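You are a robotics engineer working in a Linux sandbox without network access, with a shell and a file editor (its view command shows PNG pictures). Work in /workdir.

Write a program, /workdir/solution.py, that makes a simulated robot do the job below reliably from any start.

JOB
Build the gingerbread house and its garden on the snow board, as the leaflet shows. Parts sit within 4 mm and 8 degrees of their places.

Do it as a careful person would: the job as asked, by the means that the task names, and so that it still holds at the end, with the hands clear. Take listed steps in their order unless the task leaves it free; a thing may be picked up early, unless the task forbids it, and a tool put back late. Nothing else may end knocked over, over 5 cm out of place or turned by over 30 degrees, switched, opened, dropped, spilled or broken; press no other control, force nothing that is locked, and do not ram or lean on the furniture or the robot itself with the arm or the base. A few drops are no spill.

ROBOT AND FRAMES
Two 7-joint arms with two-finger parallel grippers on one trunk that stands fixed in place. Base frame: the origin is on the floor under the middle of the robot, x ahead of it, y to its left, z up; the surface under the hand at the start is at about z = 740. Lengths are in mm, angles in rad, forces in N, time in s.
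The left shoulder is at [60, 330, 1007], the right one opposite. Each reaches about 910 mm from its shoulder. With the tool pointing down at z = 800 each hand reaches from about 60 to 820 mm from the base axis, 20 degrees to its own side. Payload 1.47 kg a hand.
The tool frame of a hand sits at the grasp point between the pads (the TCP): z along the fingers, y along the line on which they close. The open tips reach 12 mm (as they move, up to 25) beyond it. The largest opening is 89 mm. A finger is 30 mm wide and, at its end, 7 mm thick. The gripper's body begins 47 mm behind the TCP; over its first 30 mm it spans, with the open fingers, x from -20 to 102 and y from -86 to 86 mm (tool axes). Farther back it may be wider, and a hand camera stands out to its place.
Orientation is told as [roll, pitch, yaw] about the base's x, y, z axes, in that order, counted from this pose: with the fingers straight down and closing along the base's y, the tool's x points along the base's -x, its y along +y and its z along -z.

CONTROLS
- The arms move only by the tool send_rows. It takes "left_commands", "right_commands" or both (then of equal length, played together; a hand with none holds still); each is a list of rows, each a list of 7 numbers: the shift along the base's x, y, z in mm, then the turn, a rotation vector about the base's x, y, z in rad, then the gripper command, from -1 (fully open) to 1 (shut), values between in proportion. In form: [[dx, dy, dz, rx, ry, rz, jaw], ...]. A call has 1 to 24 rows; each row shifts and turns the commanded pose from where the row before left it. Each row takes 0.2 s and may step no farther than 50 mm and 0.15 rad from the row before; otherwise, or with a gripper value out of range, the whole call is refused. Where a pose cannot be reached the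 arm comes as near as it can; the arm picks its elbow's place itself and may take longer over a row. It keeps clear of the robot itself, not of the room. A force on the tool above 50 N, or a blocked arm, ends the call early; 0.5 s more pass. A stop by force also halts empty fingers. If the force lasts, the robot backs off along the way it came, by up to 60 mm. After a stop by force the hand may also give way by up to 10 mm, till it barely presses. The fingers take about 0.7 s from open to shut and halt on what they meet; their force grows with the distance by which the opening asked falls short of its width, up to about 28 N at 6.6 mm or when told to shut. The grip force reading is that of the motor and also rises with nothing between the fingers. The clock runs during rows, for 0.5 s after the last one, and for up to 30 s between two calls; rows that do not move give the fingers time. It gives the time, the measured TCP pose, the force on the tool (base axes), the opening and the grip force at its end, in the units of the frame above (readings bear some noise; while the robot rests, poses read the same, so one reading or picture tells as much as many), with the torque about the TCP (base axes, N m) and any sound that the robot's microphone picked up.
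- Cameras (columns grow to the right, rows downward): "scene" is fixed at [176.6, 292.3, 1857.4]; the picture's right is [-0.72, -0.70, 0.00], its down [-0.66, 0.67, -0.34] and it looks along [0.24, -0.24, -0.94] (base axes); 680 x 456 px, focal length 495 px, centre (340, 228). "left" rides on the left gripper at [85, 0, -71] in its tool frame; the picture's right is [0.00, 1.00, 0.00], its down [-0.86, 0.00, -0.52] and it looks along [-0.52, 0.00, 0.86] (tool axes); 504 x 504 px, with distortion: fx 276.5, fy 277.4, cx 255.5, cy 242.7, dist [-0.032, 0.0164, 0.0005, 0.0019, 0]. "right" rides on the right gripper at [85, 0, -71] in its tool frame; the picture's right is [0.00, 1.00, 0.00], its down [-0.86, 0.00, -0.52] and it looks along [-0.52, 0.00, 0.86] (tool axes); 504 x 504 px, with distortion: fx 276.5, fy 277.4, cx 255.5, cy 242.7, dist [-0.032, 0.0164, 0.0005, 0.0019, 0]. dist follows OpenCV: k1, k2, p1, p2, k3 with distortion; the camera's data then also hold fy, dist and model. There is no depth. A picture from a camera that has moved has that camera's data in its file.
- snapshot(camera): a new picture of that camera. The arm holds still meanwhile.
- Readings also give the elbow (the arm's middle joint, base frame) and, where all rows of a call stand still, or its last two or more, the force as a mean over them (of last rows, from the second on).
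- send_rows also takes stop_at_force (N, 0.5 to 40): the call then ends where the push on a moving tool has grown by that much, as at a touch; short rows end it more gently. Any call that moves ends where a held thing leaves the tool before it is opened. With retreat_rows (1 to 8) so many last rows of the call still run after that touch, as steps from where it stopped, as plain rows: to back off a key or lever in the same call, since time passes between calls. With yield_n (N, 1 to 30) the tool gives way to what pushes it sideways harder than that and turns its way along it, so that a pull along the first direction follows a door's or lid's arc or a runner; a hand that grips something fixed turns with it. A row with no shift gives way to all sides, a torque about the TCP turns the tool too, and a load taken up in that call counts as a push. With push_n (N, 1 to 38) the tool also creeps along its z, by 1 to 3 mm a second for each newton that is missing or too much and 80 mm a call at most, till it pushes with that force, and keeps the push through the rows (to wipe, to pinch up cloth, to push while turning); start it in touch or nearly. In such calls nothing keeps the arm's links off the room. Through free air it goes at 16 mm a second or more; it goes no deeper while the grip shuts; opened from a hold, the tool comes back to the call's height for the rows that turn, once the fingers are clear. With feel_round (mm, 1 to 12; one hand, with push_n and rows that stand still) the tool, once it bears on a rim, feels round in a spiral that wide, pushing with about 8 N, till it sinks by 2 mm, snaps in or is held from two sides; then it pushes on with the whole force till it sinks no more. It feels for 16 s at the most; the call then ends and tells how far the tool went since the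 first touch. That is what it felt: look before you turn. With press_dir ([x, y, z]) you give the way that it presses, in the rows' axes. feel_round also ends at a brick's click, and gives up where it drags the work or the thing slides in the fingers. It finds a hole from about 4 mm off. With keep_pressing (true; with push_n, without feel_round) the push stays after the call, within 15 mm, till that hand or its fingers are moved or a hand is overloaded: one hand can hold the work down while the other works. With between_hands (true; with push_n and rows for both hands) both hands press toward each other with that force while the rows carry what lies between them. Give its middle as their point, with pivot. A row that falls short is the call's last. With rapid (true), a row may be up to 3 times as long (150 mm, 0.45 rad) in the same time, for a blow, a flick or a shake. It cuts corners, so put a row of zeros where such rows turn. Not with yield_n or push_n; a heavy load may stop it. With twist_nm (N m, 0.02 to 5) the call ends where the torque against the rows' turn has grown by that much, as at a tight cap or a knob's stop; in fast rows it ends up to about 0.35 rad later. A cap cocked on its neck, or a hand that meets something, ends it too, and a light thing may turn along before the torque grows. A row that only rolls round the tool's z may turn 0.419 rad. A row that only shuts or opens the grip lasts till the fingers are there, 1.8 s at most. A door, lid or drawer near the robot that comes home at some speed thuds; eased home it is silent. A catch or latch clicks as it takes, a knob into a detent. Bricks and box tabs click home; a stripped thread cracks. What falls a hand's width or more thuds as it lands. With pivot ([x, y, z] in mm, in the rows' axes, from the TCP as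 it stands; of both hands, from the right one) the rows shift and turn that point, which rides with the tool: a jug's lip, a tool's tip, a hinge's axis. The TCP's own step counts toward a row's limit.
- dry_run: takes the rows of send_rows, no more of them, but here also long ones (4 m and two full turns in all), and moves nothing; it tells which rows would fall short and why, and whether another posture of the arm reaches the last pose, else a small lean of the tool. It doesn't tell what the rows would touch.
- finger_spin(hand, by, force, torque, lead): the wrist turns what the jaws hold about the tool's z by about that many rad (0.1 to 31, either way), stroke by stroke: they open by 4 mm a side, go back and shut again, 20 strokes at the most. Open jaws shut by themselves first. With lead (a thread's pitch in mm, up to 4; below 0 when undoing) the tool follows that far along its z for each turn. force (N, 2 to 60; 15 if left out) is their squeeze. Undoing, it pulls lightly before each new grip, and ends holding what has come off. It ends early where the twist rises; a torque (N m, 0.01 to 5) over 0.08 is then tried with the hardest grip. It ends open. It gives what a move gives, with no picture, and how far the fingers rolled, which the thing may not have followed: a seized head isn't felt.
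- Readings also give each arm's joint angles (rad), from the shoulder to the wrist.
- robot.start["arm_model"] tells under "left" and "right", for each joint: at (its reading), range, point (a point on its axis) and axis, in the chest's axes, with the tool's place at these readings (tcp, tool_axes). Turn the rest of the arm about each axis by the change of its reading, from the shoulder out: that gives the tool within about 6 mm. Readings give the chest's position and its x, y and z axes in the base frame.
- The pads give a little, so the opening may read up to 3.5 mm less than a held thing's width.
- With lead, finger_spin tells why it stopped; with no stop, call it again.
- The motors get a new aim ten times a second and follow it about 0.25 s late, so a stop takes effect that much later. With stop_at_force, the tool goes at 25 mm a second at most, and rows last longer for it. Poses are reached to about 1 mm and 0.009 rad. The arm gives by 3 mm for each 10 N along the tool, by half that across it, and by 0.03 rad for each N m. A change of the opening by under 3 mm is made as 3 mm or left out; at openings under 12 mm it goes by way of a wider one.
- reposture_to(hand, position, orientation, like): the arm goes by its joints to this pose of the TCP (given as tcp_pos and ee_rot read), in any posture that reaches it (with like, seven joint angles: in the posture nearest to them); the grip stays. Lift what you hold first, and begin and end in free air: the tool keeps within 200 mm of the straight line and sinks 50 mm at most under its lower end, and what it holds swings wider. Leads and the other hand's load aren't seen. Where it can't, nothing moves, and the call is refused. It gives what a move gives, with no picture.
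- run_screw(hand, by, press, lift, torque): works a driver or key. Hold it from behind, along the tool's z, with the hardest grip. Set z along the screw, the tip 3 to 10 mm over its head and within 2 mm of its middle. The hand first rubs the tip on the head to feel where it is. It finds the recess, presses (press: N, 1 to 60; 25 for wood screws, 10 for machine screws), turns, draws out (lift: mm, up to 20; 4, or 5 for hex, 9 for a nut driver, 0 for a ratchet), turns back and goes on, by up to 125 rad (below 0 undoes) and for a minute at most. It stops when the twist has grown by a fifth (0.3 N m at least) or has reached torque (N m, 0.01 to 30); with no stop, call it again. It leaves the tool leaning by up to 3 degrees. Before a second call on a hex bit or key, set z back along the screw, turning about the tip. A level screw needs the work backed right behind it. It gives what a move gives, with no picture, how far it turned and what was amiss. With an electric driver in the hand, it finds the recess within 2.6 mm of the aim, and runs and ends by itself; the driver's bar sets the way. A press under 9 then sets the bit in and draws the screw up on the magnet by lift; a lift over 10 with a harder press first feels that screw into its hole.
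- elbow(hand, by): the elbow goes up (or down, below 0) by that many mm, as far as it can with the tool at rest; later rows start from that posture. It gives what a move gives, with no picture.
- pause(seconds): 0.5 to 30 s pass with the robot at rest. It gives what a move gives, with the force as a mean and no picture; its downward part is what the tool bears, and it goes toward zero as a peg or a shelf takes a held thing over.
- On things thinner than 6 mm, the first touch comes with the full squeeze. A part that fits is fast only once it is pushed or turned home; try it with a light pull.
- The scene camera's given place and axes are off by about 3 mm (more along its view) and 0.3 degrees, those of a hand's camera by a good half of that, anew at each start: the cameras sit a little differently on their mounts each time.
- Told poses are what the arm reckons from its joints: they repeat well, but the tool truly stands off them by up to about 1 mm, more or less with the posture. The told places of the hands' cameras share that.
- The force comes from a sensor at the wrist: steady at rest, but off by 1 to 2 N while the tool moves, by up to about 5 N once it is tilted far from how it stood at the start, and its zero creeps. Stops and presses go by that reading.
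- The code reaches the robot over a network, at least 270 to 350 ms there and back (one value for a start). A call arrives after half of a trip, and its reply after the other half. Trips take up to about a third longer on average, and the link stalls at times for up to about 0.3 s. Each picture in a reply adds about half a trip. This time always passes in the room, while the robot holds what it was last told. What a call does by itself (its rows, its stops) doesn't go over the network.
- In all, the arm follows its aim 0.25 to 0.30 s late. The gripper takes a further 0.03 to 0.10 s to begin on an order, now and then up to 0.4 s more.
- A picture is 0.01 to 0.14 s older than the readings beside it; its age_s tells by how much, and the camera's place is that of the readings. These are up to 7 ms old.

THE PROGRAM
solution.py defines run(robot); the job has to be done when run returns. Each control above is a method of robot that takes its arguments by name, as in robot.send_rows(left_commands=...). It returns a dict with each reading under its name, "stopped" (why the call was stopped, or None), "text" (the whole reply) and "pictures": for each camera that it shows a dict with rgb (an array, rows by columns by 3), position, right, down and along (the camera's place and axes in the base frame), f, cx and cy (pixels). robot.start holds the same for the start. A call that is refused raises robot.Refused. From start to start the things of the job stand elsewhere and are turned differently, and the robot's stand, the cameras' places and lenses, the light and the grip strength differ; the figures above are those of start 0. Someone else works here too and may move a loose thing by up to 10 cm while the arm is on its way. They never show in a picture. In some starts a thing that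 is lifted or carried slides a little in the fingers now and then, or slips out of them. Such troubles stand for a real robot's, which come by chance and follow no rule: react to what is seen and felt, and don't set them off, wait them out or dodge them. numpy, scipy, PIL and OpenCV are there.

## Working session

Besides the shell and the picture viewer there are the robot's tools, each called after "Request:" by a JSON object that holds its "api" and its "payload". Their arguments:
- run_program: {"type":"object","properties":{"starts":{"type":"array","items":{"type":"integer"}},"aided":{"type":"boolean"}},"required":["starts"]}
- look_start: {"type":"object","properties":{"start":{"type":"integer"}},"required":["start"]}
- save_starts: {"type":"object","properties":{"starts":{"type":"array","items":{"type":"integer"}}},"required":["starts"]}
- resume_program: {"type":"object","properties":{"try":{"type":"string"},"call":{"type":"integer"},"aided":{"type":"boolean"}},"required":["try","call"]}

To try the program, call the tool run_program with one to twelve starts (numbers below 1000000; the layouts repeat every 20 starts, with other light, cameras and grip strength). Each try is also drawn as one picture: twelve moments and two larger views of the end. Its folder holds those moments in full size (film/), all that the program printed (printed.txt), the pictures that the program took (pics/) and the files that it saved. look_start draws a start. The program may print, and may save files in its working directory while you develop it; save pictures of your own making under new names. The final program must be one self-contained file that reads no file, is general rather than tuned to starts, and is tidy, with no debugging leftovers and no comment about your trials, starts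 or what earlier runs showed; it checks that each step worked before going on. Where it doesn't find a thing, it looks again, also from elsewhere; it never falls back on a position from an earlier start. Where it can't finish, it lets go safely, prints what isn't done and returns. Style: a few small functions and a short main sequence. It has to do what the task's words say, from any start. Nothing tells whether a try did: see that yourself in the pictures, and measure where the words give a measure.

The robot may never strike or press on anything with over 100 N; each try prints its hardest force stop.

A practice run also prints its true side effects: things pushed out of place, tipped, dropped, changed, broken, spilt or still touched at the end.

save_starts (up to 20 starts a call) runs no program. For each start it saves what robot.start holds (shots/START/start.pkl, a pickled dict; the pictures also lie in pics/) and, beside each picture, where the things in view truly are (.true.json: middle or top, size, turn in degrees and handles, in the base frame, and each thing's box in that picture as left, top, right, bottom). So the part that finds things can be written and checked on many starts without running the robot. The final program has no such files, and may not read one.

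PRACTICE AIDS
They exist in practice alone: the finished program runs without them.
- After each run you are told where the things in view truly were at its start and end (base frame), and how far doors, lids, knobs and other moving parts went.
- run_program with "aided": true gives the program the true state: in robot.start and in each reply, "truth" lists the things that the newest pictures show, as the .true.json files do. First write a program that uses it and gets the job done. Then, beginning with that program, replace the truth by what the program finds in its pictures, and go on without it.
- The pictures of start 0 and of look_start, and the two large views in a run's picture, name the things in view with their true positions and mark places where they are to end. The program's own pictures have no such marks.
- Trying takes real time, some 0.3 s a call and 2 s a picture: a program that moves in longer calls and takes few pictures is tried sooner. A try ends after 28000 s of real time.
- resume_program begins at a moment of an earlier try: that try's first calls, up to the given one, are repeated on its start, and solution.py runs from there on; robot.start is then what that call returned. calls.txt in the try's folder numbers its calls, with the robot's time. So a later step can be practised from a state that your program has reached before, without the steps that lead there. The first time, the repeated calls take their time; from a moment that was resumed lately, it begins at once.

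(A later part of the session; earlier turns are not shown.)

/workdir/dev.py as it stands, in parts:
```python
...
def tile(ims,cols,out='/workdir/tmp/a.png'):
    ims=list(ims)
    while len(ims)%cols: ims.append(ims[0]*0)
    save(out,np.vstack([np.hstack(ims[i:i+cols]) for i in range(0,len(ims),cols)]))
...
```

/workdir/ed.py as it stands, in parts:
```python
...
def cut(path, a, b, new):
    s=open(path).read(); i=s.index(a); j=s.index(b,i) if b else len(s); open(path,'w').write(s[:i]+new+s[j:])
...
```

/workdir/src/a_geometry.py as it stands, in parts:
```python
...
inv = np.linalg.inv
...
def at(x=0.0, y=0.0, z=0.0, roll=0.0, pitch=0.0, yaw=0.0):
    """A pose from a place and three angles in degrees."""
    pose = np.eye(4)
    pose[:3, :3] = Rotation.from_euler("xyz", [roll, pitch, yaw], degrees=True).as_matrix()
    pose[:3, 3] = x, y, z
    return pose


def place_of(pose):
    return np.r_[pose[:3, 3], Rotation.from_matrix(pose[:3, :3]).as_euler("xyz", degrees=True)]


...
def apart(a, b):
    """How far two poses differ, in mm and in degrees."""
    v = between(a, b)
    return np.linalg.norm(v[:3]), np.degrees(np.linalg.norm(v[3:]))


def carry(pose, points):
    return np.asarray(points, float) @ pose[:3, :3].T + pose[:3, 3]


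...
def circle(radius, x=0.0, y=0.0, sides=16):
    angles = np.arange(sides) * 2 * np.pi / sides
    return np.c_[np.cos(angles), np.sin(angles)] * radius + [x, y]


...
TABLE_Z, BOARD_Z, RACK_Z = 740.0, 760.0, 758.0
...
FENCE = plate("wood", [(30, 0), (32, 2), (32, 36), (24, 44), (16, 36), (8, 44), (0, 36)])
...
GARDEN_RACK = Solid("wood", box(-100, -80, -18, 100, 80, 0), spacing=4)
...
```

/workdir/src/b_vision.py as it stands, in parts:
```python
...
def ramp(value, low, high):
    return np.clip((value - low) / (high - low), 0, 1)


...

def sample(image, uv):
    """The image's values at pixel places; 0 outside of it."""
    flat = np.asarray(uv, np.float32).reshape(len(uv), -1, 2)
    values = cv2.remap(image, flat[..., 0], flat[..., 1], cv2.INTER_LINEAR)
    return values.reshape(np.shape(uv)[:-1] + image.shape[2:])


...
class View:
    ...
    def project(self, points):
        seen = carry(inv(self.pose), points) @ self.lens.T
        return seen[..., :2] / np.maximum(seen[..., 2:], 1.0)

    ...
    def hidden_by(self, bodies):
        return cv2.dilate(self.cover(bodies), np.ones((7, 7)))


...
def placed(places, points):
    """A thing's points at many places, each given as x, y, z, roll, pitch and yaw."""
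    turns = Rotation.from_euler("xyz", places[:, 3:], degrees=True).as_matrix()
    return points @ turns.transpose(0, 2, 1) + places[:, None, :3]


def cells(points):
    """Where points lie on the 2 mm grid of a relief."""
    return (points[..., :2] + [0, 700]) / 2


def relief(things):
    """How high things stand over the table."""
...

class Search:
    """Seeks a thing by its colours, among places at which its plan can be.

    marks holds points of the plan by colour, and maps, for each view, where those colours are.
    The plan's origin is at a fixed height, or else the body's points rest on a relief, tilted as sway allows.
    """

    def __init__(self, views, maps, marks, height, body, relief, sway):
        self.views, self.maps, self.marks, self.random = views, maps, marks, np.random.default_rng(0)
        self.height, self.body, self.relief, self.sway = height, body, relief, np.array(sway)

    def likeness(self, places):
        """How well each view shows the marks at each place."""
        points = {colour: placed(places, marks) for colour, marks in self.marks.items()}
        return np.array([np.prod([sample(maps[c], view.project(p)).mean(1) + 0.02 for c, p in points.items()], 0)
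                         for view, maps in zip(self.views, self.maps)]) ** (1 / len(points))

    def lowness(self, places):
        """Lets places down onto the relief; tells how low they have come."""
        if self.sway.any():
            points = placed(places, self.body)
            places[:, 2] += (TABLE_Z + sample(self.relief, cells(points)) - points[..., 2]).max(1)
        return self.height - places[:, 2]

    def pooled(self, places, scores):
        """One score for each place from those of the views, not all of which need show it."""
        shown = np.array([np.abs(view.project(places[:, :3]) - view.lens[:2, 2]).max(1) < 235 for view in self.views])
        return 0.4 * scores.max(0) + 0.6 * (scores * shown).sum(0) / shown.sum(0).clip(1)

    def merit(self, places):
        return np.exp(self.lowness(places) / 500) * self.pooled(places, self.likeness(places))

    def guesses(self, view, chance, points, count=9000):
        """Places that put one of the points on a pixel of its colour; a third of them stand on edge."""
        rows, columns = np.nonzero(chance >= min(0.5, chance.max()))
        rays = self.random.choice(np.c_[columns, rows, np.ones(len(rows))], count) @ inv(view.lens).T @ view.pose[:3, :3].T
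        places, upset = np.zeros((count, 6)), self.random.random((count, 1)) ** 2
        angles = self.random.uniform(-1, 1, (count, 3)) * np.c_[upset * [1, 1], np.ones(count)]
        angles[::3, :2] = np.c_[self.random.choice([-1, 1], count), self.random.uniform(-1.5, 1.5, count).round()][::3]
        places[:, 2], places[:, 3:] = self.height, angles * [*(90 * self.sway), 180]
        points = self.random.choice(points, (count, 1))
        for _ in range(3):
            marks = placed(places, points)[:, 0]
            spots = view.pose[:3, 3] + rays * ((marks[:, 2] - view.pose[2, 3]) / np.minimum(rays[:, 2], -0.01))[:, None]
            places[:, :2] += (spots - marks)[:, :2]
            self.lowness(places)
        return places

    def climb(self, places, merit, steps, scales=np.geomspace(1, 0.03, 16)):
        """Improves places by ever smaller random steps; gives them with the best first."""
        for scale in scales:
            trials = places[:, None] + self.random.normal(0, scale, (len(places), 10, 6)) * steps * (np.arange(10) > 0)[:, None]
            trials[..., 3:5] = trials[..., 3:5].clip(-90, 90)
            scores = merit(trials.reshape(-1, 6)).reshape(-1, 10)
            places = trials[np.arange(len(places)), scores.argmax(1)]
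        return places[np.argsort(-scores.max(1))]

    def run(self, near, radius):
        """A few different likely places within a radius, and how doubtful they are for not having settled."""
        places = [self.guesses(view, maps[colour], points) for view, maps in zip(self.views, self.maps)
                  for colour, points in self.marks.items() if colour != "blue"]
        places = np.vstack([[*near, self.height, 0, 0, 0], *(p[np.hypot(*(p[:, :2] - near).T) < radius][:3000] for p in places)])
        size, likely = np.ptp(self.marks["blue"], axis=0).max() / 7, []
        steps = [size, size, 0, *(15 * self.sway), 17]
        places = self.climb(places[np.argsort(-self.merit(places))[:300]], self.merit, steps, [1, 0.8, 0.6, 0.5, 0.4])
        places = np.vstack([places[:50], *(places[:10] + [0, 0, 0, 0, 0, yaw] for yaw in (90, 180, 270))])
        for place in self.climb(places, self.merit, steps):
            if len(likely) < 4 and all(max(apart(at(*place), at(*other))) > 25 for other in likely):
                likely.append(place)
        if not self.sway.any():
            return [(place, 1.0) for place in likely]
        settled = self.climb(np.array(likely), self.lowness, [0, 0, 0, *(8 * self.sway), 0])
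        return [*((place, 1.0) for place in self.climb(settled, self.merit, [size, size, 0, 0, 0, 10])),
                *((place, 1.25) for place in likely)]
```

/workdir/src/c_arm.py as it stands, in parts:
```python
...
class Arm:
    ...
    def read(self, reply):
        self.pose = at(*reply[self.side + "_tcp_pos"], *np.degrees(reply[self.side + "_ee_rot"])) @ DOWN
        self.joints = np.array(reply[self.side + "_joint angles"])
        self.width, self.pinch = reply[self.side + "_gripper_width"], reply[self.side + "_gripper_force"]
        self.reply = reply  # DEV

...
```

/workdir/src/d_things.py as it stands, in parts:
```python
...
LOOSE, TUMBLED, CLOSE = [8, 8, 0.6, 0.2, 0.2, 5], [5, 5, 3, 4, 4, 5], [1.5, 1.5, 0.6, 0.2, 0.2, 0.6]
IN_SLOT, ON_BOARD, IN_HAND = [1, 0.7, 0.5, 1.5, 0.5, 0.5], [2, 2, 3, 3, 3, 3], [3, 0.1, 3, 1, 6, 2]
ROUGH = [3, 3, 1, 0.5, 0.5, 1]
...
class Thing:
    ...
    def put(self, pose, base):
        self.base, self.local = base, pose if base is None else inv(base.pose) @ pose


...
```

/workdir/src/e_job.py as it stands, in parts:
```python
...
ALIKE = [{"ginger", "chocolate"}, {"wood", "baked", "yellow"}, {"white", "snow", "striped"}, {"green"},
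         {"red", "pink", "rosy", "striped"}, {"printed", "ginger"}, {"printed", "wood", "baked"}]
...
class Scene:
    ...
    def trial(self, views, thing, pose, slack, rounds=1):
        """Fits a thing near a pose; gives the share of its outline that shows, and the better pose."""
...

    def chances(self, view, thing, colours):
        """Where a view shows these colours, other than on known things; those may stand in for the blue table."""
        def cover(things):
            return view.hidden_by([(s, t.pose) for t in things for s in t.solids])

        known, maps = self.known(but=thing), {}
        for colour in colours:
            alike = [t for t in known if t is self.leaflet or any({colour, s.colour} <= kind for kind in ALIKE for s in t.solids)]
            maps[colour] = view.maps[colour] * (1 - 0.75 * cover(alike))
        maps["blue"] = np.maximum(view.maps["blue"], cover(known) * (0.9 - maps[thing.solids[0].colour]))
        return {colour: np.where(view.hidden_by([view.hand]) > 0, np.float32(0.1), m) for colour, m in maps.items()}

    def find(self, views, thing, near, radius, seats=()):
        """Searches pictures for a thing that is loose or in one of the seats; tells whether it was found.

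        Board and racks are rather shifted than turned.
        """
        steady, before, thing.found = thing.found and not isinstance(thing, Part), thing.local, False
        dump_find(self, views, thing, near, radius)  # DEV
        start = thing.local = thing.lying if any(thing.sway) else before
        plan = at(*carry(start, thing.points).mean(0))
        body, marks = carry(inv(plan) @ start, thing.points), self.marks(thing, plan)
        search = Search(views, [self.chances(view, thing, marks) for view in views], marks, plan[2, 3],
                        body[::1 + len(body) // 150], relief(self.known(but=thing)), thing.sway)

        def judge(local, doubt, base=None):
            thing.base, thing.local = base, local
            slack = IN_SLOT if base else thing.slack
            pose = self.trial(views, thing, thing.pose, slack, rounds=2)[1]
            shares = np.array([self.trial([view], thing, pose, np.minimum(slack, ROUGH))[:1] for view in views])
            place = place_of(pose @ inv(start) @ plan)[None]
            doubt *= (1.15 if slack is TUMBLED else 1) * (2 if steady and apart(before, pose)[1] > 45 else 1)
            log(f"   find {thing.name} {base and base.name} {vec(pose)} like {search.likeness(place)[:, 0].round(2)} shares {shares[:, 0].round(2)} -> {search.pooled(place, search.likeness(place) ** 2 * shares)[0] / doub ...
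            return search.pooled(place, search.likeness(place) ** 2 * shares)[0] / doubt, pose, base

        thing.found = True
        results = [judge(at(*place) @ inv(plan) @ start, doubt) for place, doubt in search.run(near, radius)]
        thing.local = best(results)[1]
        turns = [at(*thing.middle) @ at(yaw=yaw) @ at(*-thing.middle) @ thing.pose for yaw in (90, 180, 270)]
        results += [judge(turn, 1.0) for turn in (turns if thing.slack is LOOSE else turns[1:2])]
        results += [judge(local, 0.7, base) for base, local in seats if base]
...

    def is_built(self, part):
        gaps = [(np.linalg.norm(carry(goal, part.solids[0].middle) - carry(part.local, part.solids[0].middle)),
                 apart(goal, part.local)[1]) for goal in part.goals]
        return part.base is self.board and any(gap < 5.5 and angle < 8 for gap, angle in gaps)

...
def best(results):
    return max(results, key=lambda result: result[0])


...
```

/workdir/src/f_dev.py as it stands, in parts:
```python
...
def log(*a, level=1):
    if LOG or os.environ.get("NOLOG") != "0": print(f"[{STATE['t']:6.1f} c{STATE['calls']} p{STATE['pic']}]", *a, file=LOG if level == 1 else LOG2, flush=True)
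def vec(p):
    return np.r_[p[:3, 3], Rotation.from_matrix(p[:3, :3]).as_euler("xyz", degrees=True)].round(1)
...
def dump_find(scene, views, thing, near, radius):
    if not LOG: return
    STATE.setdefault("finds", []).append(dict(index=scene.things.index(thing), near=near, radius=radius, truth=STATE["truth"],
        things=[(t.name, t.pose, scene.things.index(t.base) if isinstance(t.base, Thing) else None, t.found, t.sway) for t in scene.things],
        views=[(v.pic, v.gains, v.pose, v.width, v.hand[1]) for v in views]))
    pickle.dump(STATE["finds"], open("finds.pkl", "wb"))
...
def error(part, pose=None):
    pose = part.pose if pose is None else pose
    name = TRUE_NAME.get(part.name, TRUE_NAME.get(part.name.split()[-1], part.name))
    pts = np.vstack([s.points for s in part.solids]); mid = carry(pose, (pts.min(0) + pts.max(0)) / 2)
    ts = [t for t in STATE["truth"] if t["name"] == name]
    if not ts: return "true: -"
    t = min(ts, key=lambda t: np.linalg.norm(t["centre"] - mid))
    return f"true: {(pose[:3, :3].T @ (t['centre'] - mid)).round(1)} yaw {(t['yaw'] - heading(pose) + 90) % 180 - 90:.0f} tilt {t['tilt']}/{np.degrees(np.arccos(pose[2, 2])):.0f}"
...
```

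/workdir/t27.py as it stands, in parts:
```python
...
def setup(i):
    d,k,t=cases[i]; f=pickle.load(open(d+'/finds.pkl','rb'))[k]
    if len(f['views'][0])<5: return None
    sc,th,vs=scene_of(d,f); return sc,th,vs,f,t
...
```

View /workdir/tmp/a.png

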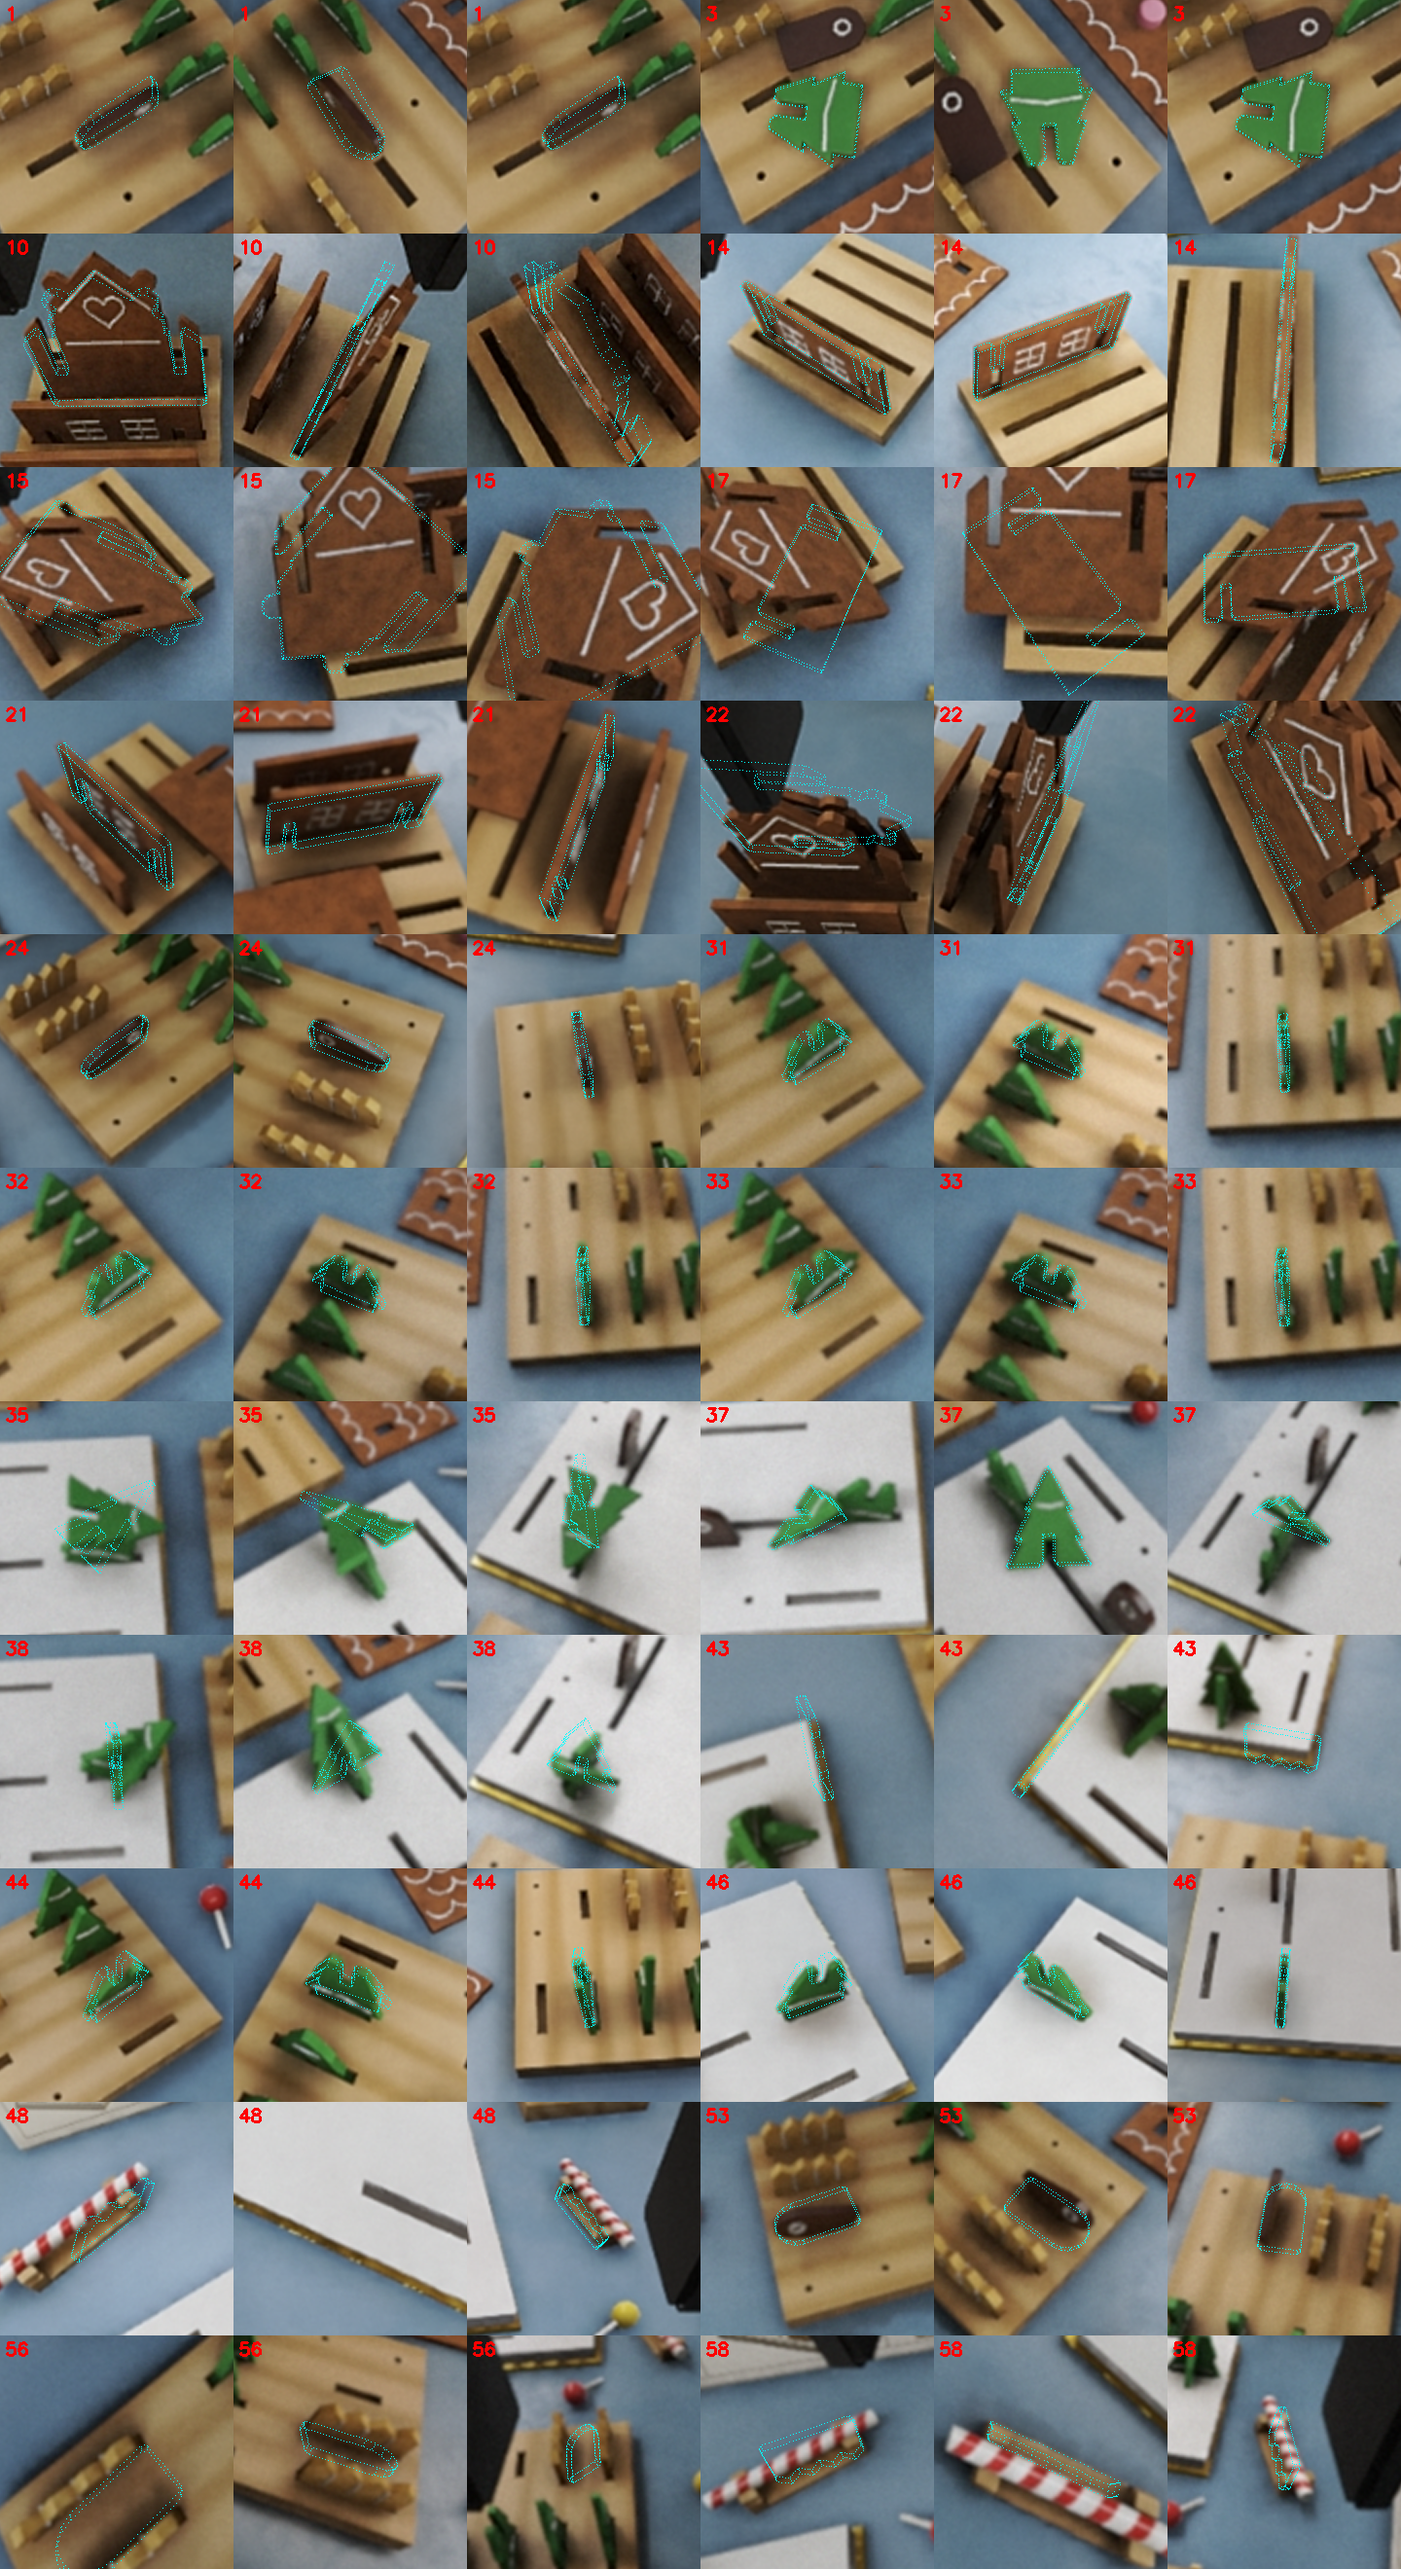

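```bash
cd /workdir && export OMP_NUM_THREADS=1; cat > t28.py <<'EOF'
# crops round the true place: python3 t28.py half case...
from t27 import *
half=int(sys.argv[1]); ims=[]
def edge_field(rgb):
    light=np.log(cv2.GaussianBlur(rgb,(0,0),0.7)+12)
    g=cv2.Sobel(light,-1,1,0)+1j*cv2.Sobel(light,-1,0,1)
    F=(g**2).sum(2); m=(np.abs(g)**2).sum(2)
    return F/(np.maximum(m,0.5*cv2.dilate(m,np.ones((3,3))))+0.5)
for i in map(int,sys.argv[2:]):
    sc,th,vs,f,t=setup(i)
    for kind in range(2):
      for v in (vs*3)[:3]:
        c=np.clip(v.project(np.array(t['centre'])),half,503-half).astype(int); sl=np.s_[c[1]-half:c[1]+half,c[0]-half:c[0]+half]
        if kind==0: im=v.rgb
        else:
            F=edge_field(v.rgb); im=cv2.cvtColor(np.dstack([np.angle(F)%(2*np.pi)*180/np.pi,np.ones(F.shape),np.abs(F)*255]).astype(np.float32),cv2.COLOR_HSV2RGB)
        ims.append(cv2.resize(up(im[sl].clip(0,255)),(256,256),interpolation=cv2.INTER_CUBIC))
tile(ims,6)
EOF
python3 t28.py 55 43 48 58 53 15
```

```text
(no output)
```

View /workdir/tmp/a.png

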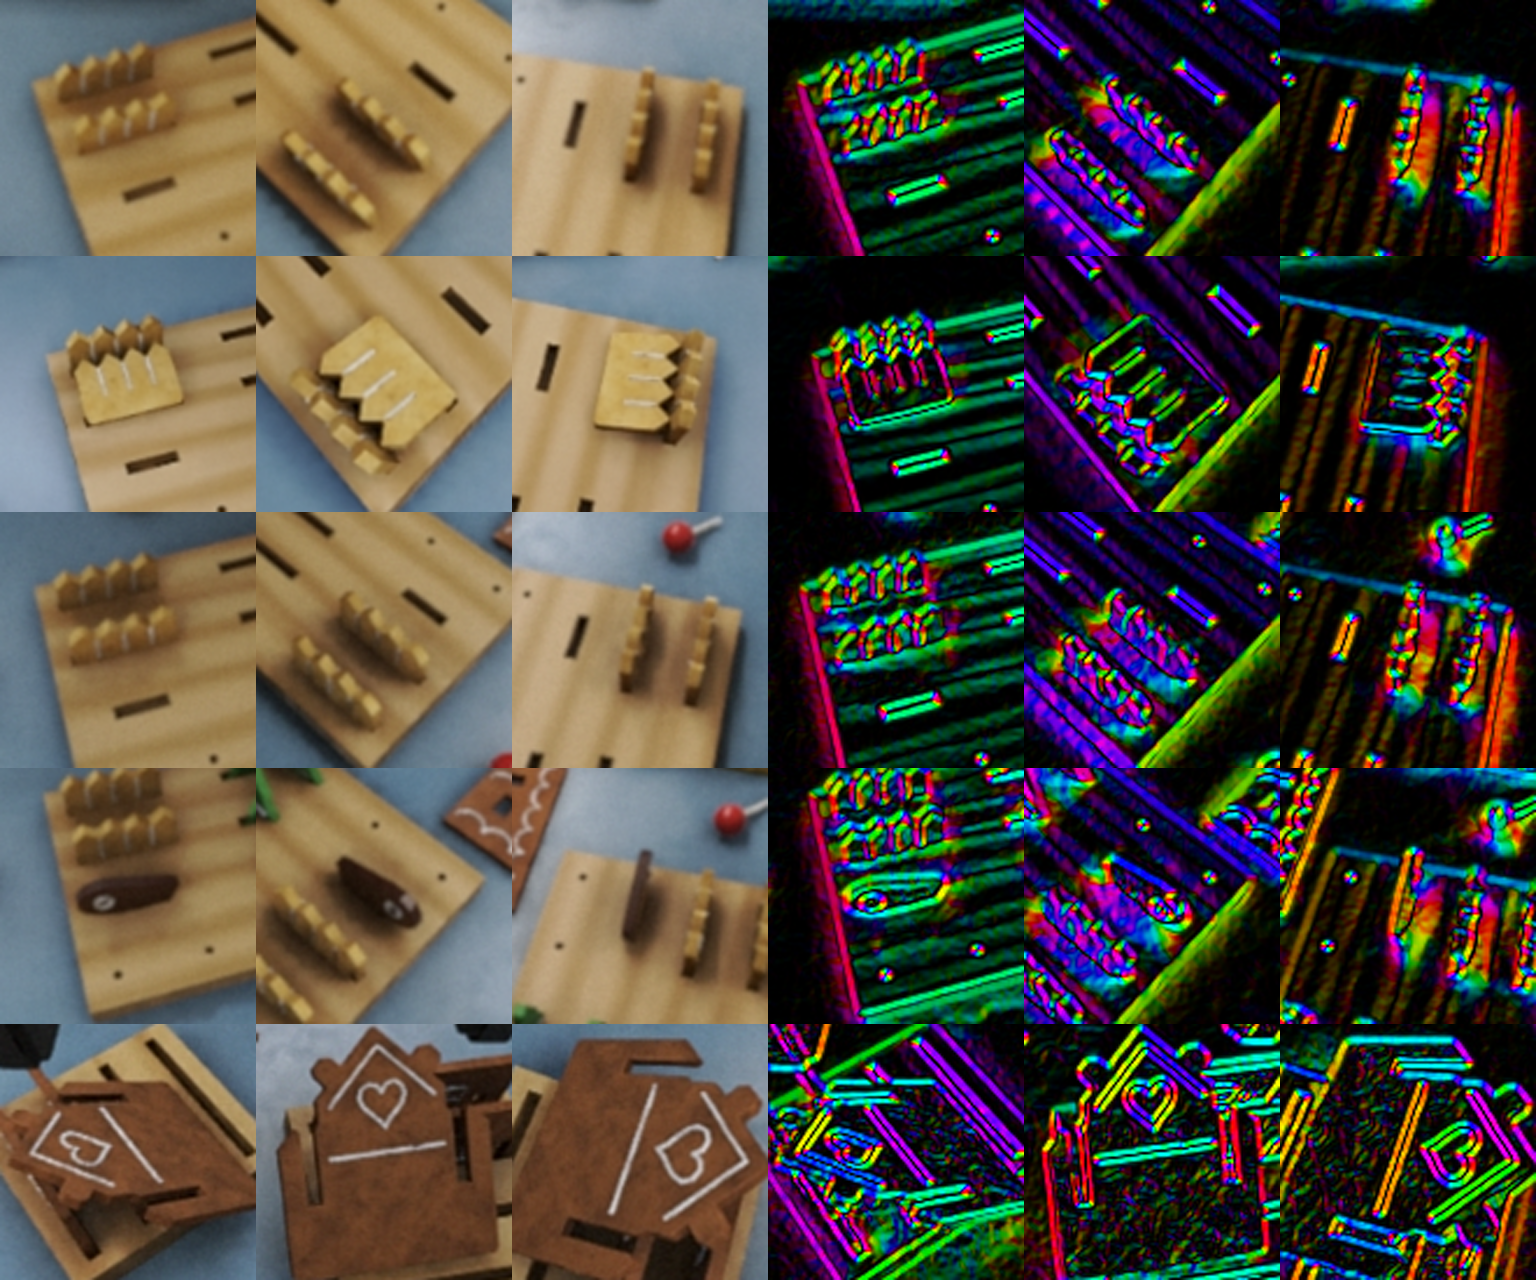

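```bash
cd /workdir && export OMP_NUM_THREADS=1; cat > tmp/x.py <<'EOF'
import sys; sys.path.insert(0,'/workdir')
from t27 import *
ims=[]
for i in (43,48,58,53,39,52):
    sc,th,vs,f,t=setup(i); half=55
    for kind in range(2):
      for v in vs:
        c=np.clip(v.project(np.array(t['centre'])),half,503-half).astype(int); sl=np.s_[c[1]-half:c[1]+half,c[0]-half:c[0]+half]
        sm=cv2.GaussianBlur(v.rgb,(0,0),0.7)+6; red,blue=(np.log(sm[...,k]/sm[...,1]) for k in (0,2))
        if kind==0:
            m=-blue-1.5*red; im=np.dstack([ramp(m,0.0,0.5)*255]*3)
            ims.append(cv2.resize(up(im[sl].clip(0,255)),(200,200),interpolation=cv2.INTER_CUBIC))
        else:
            im=np.zeros((200,200,3),np.uint8)
            rack=v.cover([(GARDEN_RACK,sc.bases[2].pose)]); fe=cv2.erode(v.cover([(FENCE,p.pose) for p in sc.parts[12:14] if p.found and p.base]),np.ones((3,3)))
            for mask,col in ((rack,(80,80,255)),(fe,(255,200,0))):
                for r,b in zip(red[mask>0][::1+int(mask.sum())//1500],blue[mask>0][::1+int(mask.sum())//1500]): cv2.circle(im,(int(r*300+20),int(-b*160)),0,col,-1)
            cv2.circle(im,(int(.19*300+20),int(.44*160)),3,(255,255,255),1); cv2.circle(im,(int(.07*300+20),int(.88*160)),3,(255,255,255),1)
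            ims.append(im)
tile(ims,6)
EOF
python3 tmp/x.py
```

```text
(no output)
```

View /workdir/tmp/a.png

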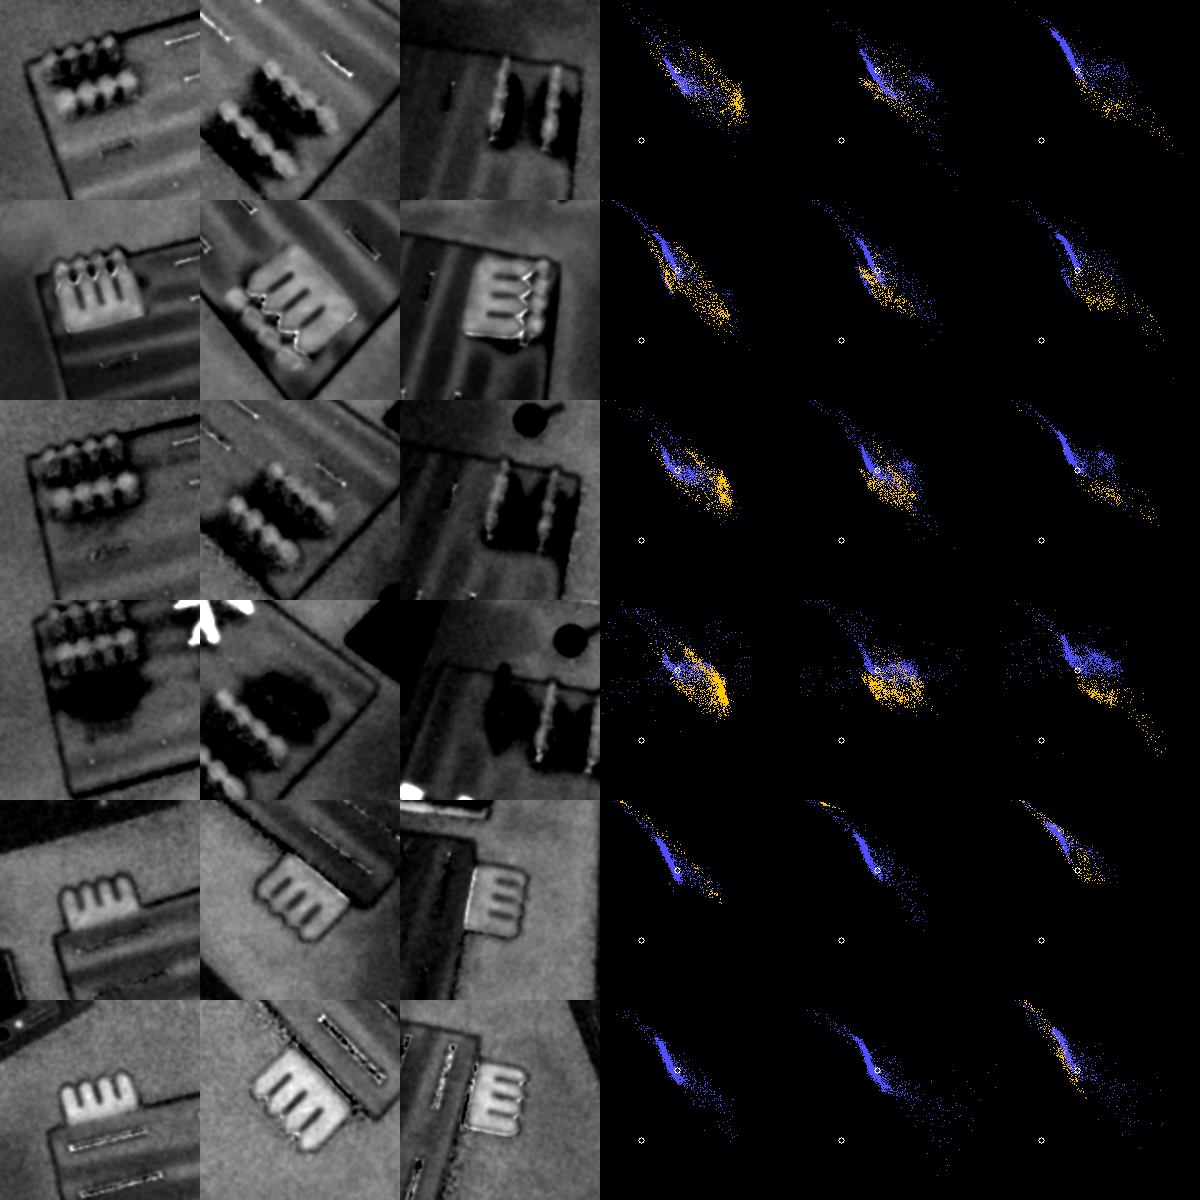

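```bash
cd /workdir && export OMP_NUM_THREADS=1; cat ed.py; cat t6.py; cat > tmp/e1.py <<'EOF'
import sys; sys.path.insert(0,'/workdir')
from ed import *
s=open(B).read()
a=s.index('class Search:')
s=s[:a]+'''class Search:
    """Seeks a thing by its colours and edges, among places at which its plan can be.

    marks holds points of the plan by colour, and maps, for each view, where those colours and the edges are.
    The plan's origin is at a fixed height, or else the body's edges rest on a relief, tilted as sway allows.
    """

    def __init__(self, views, maps, marks, height, body, relief, sway):
        self.views, self.maps, self.marks, self.random = views, maps, marks, np.random.default_rng(0)
        self.height, self.body, self.relief, self.sway = height, body, relief, np.array(sway)

    def likeness(self, places):
        """How well each view shows the marks at each place."""
        points = {colour: placed(places, marks) for colour, marks in self.marks.items()}
        return np.array([np.prod([sample(maps[c], view.project(p)).mean(1) + 0.02 for c, p in points.items()], 0)
                         for view, maps in zip(self.views, self.maps)]) ** (1 / len(points))

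    def sharpness(self, places):
        """How well each view shows the body's edges at each place."""
        ends, scores = [placed(places, points) for points in self.body], []
        for view, maps in zip(self.views, self.maps):
            uv = view.project(ends[0])
            along = ((view.project(ends[1]) - uv) @ [1, 1j]) ** 2
            agreement = -(sample(maps["edges"], uv) @ [1, -1j] * along).real
            scores.append(agreement.sum(1) / np.abs(along).sum(1))
        return np.clip(scores, 0, 1)

    def lowness(self, places):
        """Lets places down onto the relief; tells how low they have come."""
        if self.sway.any():
            points = placed(places, self.body[0])
            places[:, 2] += (TABLE_Z + sample(self.relief, cells(points)) - points[..., 2]).max(1)
        return self.height - places[:, 2]

    def pooled(self, places, scores):
        """One score for each place from those of the views, not all of which need show it."""
        shown = np.array([np.abs(view.project(places[:, :3]) - view.lens[:2, 2]).max(1) < 235 for view in self.views])
        return P["mx"] * scores.max(0) + (1 - P["mx"]) * (scores * shown).sum(0) / shown.sum(0).clip(1)

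    def merit(self, places):
        return self.pooled(places, self.likeness(places) ** P["lp"] * (P["c"] + self.sharpness(places)))

    def resting_merit(self, places):
        return np.exp(self.lowness(places) / 500) * self.merit(places)

    def guesses(self, view, chance, points, count=9000):
        """Places that put one of the points on a pixel of its colour; a third of them stand on edge."""
        rows, columns = np.nonzero(chance >= min(0.45, chance.max()))
        rays = self.random.choice(np.c_[columns, rows, np.ones(len(rows))], count) @ inv(view.lens).T @ view.pose[:3, :3].T
        places, upset = np.zeros((count, 6)), self.random.random((count, 1)) ** 2
        angles = self.random.uniform(-1, 1, (count, 3)) * np.c_[upset * [1, 1], np.ones(count)]
        angles[::3, :2] = np.c_[self.random.choice([-1, 1], count), self.random.uniform(-1.5, 1.5, count).round()][::3]
        places[:, 2], places[:, 3:] = self.height, angles * [*(90 * self.sway), 180]
        points = self.random.choice(points, (count, 1))
        for _ in range(3):
            marks = placed(places, points)[:, 0]
            spots = view.pose[:3, 3] + rays * ((marks[:, 2] - view.pose[2, 3]) / np.minimum(rays[:, 2], -0.01))[:, None]
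            places[:, :2] += (spots - marks)[:, :2]
            self.lowness(places)
        return places

    def climb(self, places, merit, steps, scales=np.geomspace(1, 0.03, 16)):
        """Improves places by ever smaller random steps; gives them with the best first."""
        for scale in scales:
            trials = places[:, None] + self.random.normal(0, scale, (len(places), 10, 6)) * steps * (np.arange(10) > 0)[:, None]
            trials[..., 3:5] = trials[..., 3:5].clip(-120, 120)
            scores = merit(trials.reshape(-1, 6)).reshape(-1, 10)
            places = trials[np.arange(len(places)), scores.argmax(1)]
        return places[np.argsort(-scores.max(1))]

    def run(self, near, radius, seats):
        """A few different likely places within a radius or near seats, and how doubtful they are for not having settled."""
        places = [self.guesses(view, maps[colour], points) for view, maps in zip(self.views, self.maps)
                  for colour, points in self.marks.items() if colour != "blue"]
        places = np.vstack([[*near, self.height, 0, 0, 0], *(p[np.hypot(*(p[:, :2] - near).T) < radius][:3000] for p in places)])
        size, likely = np.ptp(self.marks["blue"], axis=0).max() / 7, []
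        steps = np.array([size, size, size * self.sway.any() / 2, *(15 * self.sway), 17])
        places = self.climb(places[np.argsort(-self.resting_merit(places))[:P["n1"]]], self.resting_merit, steps, [1, 0.8, 0.6, 0.5, 0.4])
        turned = [place_of(at(*place) @ turn) for place in places[:P["nt"]] for turn in TURNS]
        places = np.vstack([places[:P["n2"]], turned, *(seats * 10)])
        places = self.climb(places, self.merit, steps, np.geomspace(P["s0"], 0.15, P["k2"]))
        for place in self.climb(places[:P["n3"]], self.merit, steps, np.geomspace(0.3, 0.03, P["k3"])):
            if len(likely) < 4 and all(max(apart(at(*place), at(*other))) > 25 for other in likely):
                likely.append(place)
        if not self.sway.any():
            return [(place, 1.0) for place in likely]
        settled = self.climb(np.array(likely), self.lowness, [0, 0, 0, *(8 * self.sway), 0])
        return [*((place, 1.0) for place in self.climb(settled, self.resting_merit, [size, size, 0, 0, 0, 10])),
                *((place, P["doubt"]) for place in likely)]


TURNS = [at(yaw=yaw) for yaw in range(45, 360, 45)]
import os, json
P = dict(mx=0.2, lp=1, c=0.2, n1=300, nt=10, n2=80, s0=0.7, k2=12, n3=30, k3=16, doubt=1.1, base=0.5, em=0.8, eps=0.5, blur=0.8, slack=1) | json.loads(os.environ.get("P", "{}"))
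'''
s=s.replace('''def sample(image, uv):''','''def edge_map(rgb):
    """For each pixel a vector as long as an edge there is clear, at twice the angle of its normal."""
    light = np.log(cv2.GaussianBlur(rgb, (0, 0), 0.7) + 12)
    squares = (cv2.Sobel(light, -1, 1, 0) + 1j * cv2.Sobel(light, -1, 0, 1)) ** 2
    strength = np.abs(squares).sum(2)
    edges = squares.sum(2) / (np.maximum(strength, 0.7 * cv2.dilate(strength, np.ones((3, 3)))) + P["eps"])
    return cv2.GaussianBlur(np.dstack([edges.real, edges.imag]).astype(np.float32), (0, 0), P["blur"])


def sample(image, uv):''')
open(B,'w').write(s)
cut(E,'    def chances(self','    def is_built','''    def chances(self, view, thing, colours):
        """Where a view shows edges and these colours, other than on known things; those may stand in for the blue table."""
        def cover(things):
            return view.hidden_by([(s, t.pose) for t in things for s in t.solids])

        known, hand, maps = self.known(but=thing), view.hidden_by([view.hand]), {}
        for colour in reversed(colours):
            alike = [t for t in known if t is self.leaflet or any({colour, s.colour} <= kind for kind in ALIKE for s in t.solids)]
            maps[colour] = view.maps[colour] * (1 - np.maximum(P["base"] * cover(alike), 0.75 * cover(set(alike) - set(self.bases))))
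        maps["blue"] = np.maximum(view.maps["blue"], cover(known) * (0.9 - view.maps[colour] * (1 - cover(alike))))
        drawn = hand.copy()
        for t in known:
            for u, v in view.project(carry(t.pose, t.points)).clip(-9, 999).round().astype(int):
                cv2.circle(drawn, (u, v), 2, 1.0, -1)
        maps = {colour: np.where(hand > 0, np.float32(0.1), m) for colour, m in maps.items()}
        return maps | {"edges": edge_map(view.rgb) * (1 - P["em"] * drawn[..., None])}

    def find(self, views, thing, near, radius, seats=()):
        """Searches pictures for a thing that is loose or in one of the seats; tells whether it was found.

        Board and racks are rather shifted than turned.
        """
        steady, before, thing.found = thing.found and not isinstance(thing, Part), thing.local, False
        dump_find(self, views, thing, near, radius)  # DEV
        start = thing.local = thing.lying if any(thing.sway) else before
        plan = at(*carry(start, thing.points).mean(0))
        tangents, marks = np.vstack([solid.tangents for solid in thing.solids]), self.marks(thing, plan)
        body = carry(inv(plan) @ start, [thing.points, thing.points + tangents])[:, ::1 + len(tangents) // 150]
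        seats = [(base, local) for base, local in seats if base]
        search = Search(views, [self.chances(view, thing, marks) for view in views], marks, plan[2, 3],
                        body, relief(self.known(but=thing)), thing.sway)

        def judge(local, doubt, base=None):
            thing.base, thing.local = base, local
            slack = IN_SLOT if base else thing.slack
            pose = self.trial(views, thing, thing.pose, slack, rounds=2)[1]
            shares = np.array([self.trial([view], thing, pose, np.minimum(slack, ROUGH))[:1] for view in views])
            place = place_of(pose @ inv(start) @ plan)[None]
            doubt *= (1.15 if slack is TUMBLED else 1) * (2 if steady and apart(before, pose)[1] > 45 else 1)
            log(f"   find {thing.name} {base and base.name} {vec(pose)} like {search.likeness(place)[:, 0].round(2)} sharp {search.sharpness(place)[:, 0].round(2)} shares {shares[:, 0].round(2)} -> {search.pooled(place, search.likeness(place) ** 2 * shares)[0] / doubt:.2f}", error(thing, pose) if isinstance(thing, Part) else "", level=2)  # DEV
            return search.pooled(place, search.likeness(place) ** 2 * shares)[0] / doubt, pose, base

        thing.found = True
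        places = search.run(near, radius, [place_of(base.pose @ local @ inv(start) @ plan) for base, local in seats])
        results = [judge(at(*place) @ inv(plan) @ start, doubt) for place, doubt in places]
        thing.local = best(results)[1]
        turns = [at(*thing.middle) @ at(yaw=yaw) @ at(*-thing.middle) @ thing.pose for yaw in (90, 180, 270)]
        results += [judge(turn, 1.0) for turn in (turns if thing.slack is LOOSE else turns[1:2])]
        results += [judge(local, 0.7, base) for base, local in seats]
        score, pose, base = best(results)
        thing.found = score > 0.16
        thing.put(*((pose, base) if thing.found else (before, None)))
        log(f"   found {thing.name} {base and base.name} {vec(pose)} {score:.2f}", error(thing, pose) if isinstance(thing, Part) else "")  # DEV
        return thing.found

''')
EOF
python3 tmp/e1.py && time python3 t27.py
```

```text
def sub(path, old, new, count=1):
    s=open(path).read(); assert old in s, (path, old[:60]); open(path,'w').write(s.replace(old,new,count))
def cut(path, a, b, new):
    s=open(path).read(); i=s.index(a); j=s.index(b,i) if b else len(s); open(path,'w').write(s[:i]+new+s[j:])
A,B,C,D,E,F='src/a_geometry.py','src/b_vision.py','src/c_arm.py','src/d_things.py','src/e_job.py','src/f_dev.py'
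from dev import *
import dev
quiet=len(sys.argv)<2 or sys.argv[1]=='q'
scores=[]
def lg(*a,level=1):
    if a[0].startswith('   found'): scores.append(a[0].split()[-1])
    if not quiet: print(*a)
dev.log=lg
for n in (map(int,[a for a in sys.argv[1:] if a!='q']) if len(sys.argv)>1 else range(100,110)):
    vs=survey_views(f'runs/012_start{n}'); sc=Scene(); tr=Scene(); true_scene(n,tr); t=time.process_time(); out=[]
    for th,tt in zip(sc.things,tr.things):
        if not th.found:
            ok=sc.find(vs,th,(520,0),650)
            cands=[q for q in tr.things if q.name==tt.name]
            d=min((apart(th.pose,q.pose) for q in cands))
            out.append(f"{th.name[:4]} {'' if ok else 'MISS '}"+(f"{d[0]:.0f}/{d[1]:.0f}" if th.name not in('leaflet','candy stick') else str(vec(th.pose)[[0,1,5]].round()))+' '+scores[-1])
    print(n,' | '.join(out),f'{time.process_time()-t:.0f}s',flush=True)
 1 BAD door        v2 s 0.25 err   4.8 tilt  92/ 90  2s
 3 BAD lower tree  v2 s 0.62 err   1.8 tilt  84/ 90  2s
17 BAD side wall   v3 s 0.16 err   3.2 tilt   0/  6 wall rack 4s
21 BAD side wall   v3 s 0.35 err   6.4 tilt   0/  6 wall rack 4s
22 BAD gable       v3 s 0.26 err  36.3 tilt  91/ 21  4s
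32 BAD lower tree  v3 s 0.44 err   5.6 tilt  18/ 18  4s
33 BAD lower tree  v3 s 0.43 err   4.9 tilt  21/ 21  3s
37 BAD upper tree  v3 s 0.44 err   6.9 tilt  49/ 42  3s
48 BAD fence       v3 s 0.38 err  15.8 tilt   3/ 73 garden rack 4s
53 BAD door        v3 s 0.33 err   8.4 tilt  81/ 69  3s
56 BAD door        v3 s 0.21 err   1.3 tilt  96/ 90  3s
39 of 50 scores [0.22, 0.28, 0.28, 0.28, 0.28, 0.31, 0.32, 0.33] time 3.5
real	1m34.029s
user	2m56.376s
sys	0m5.425s
```

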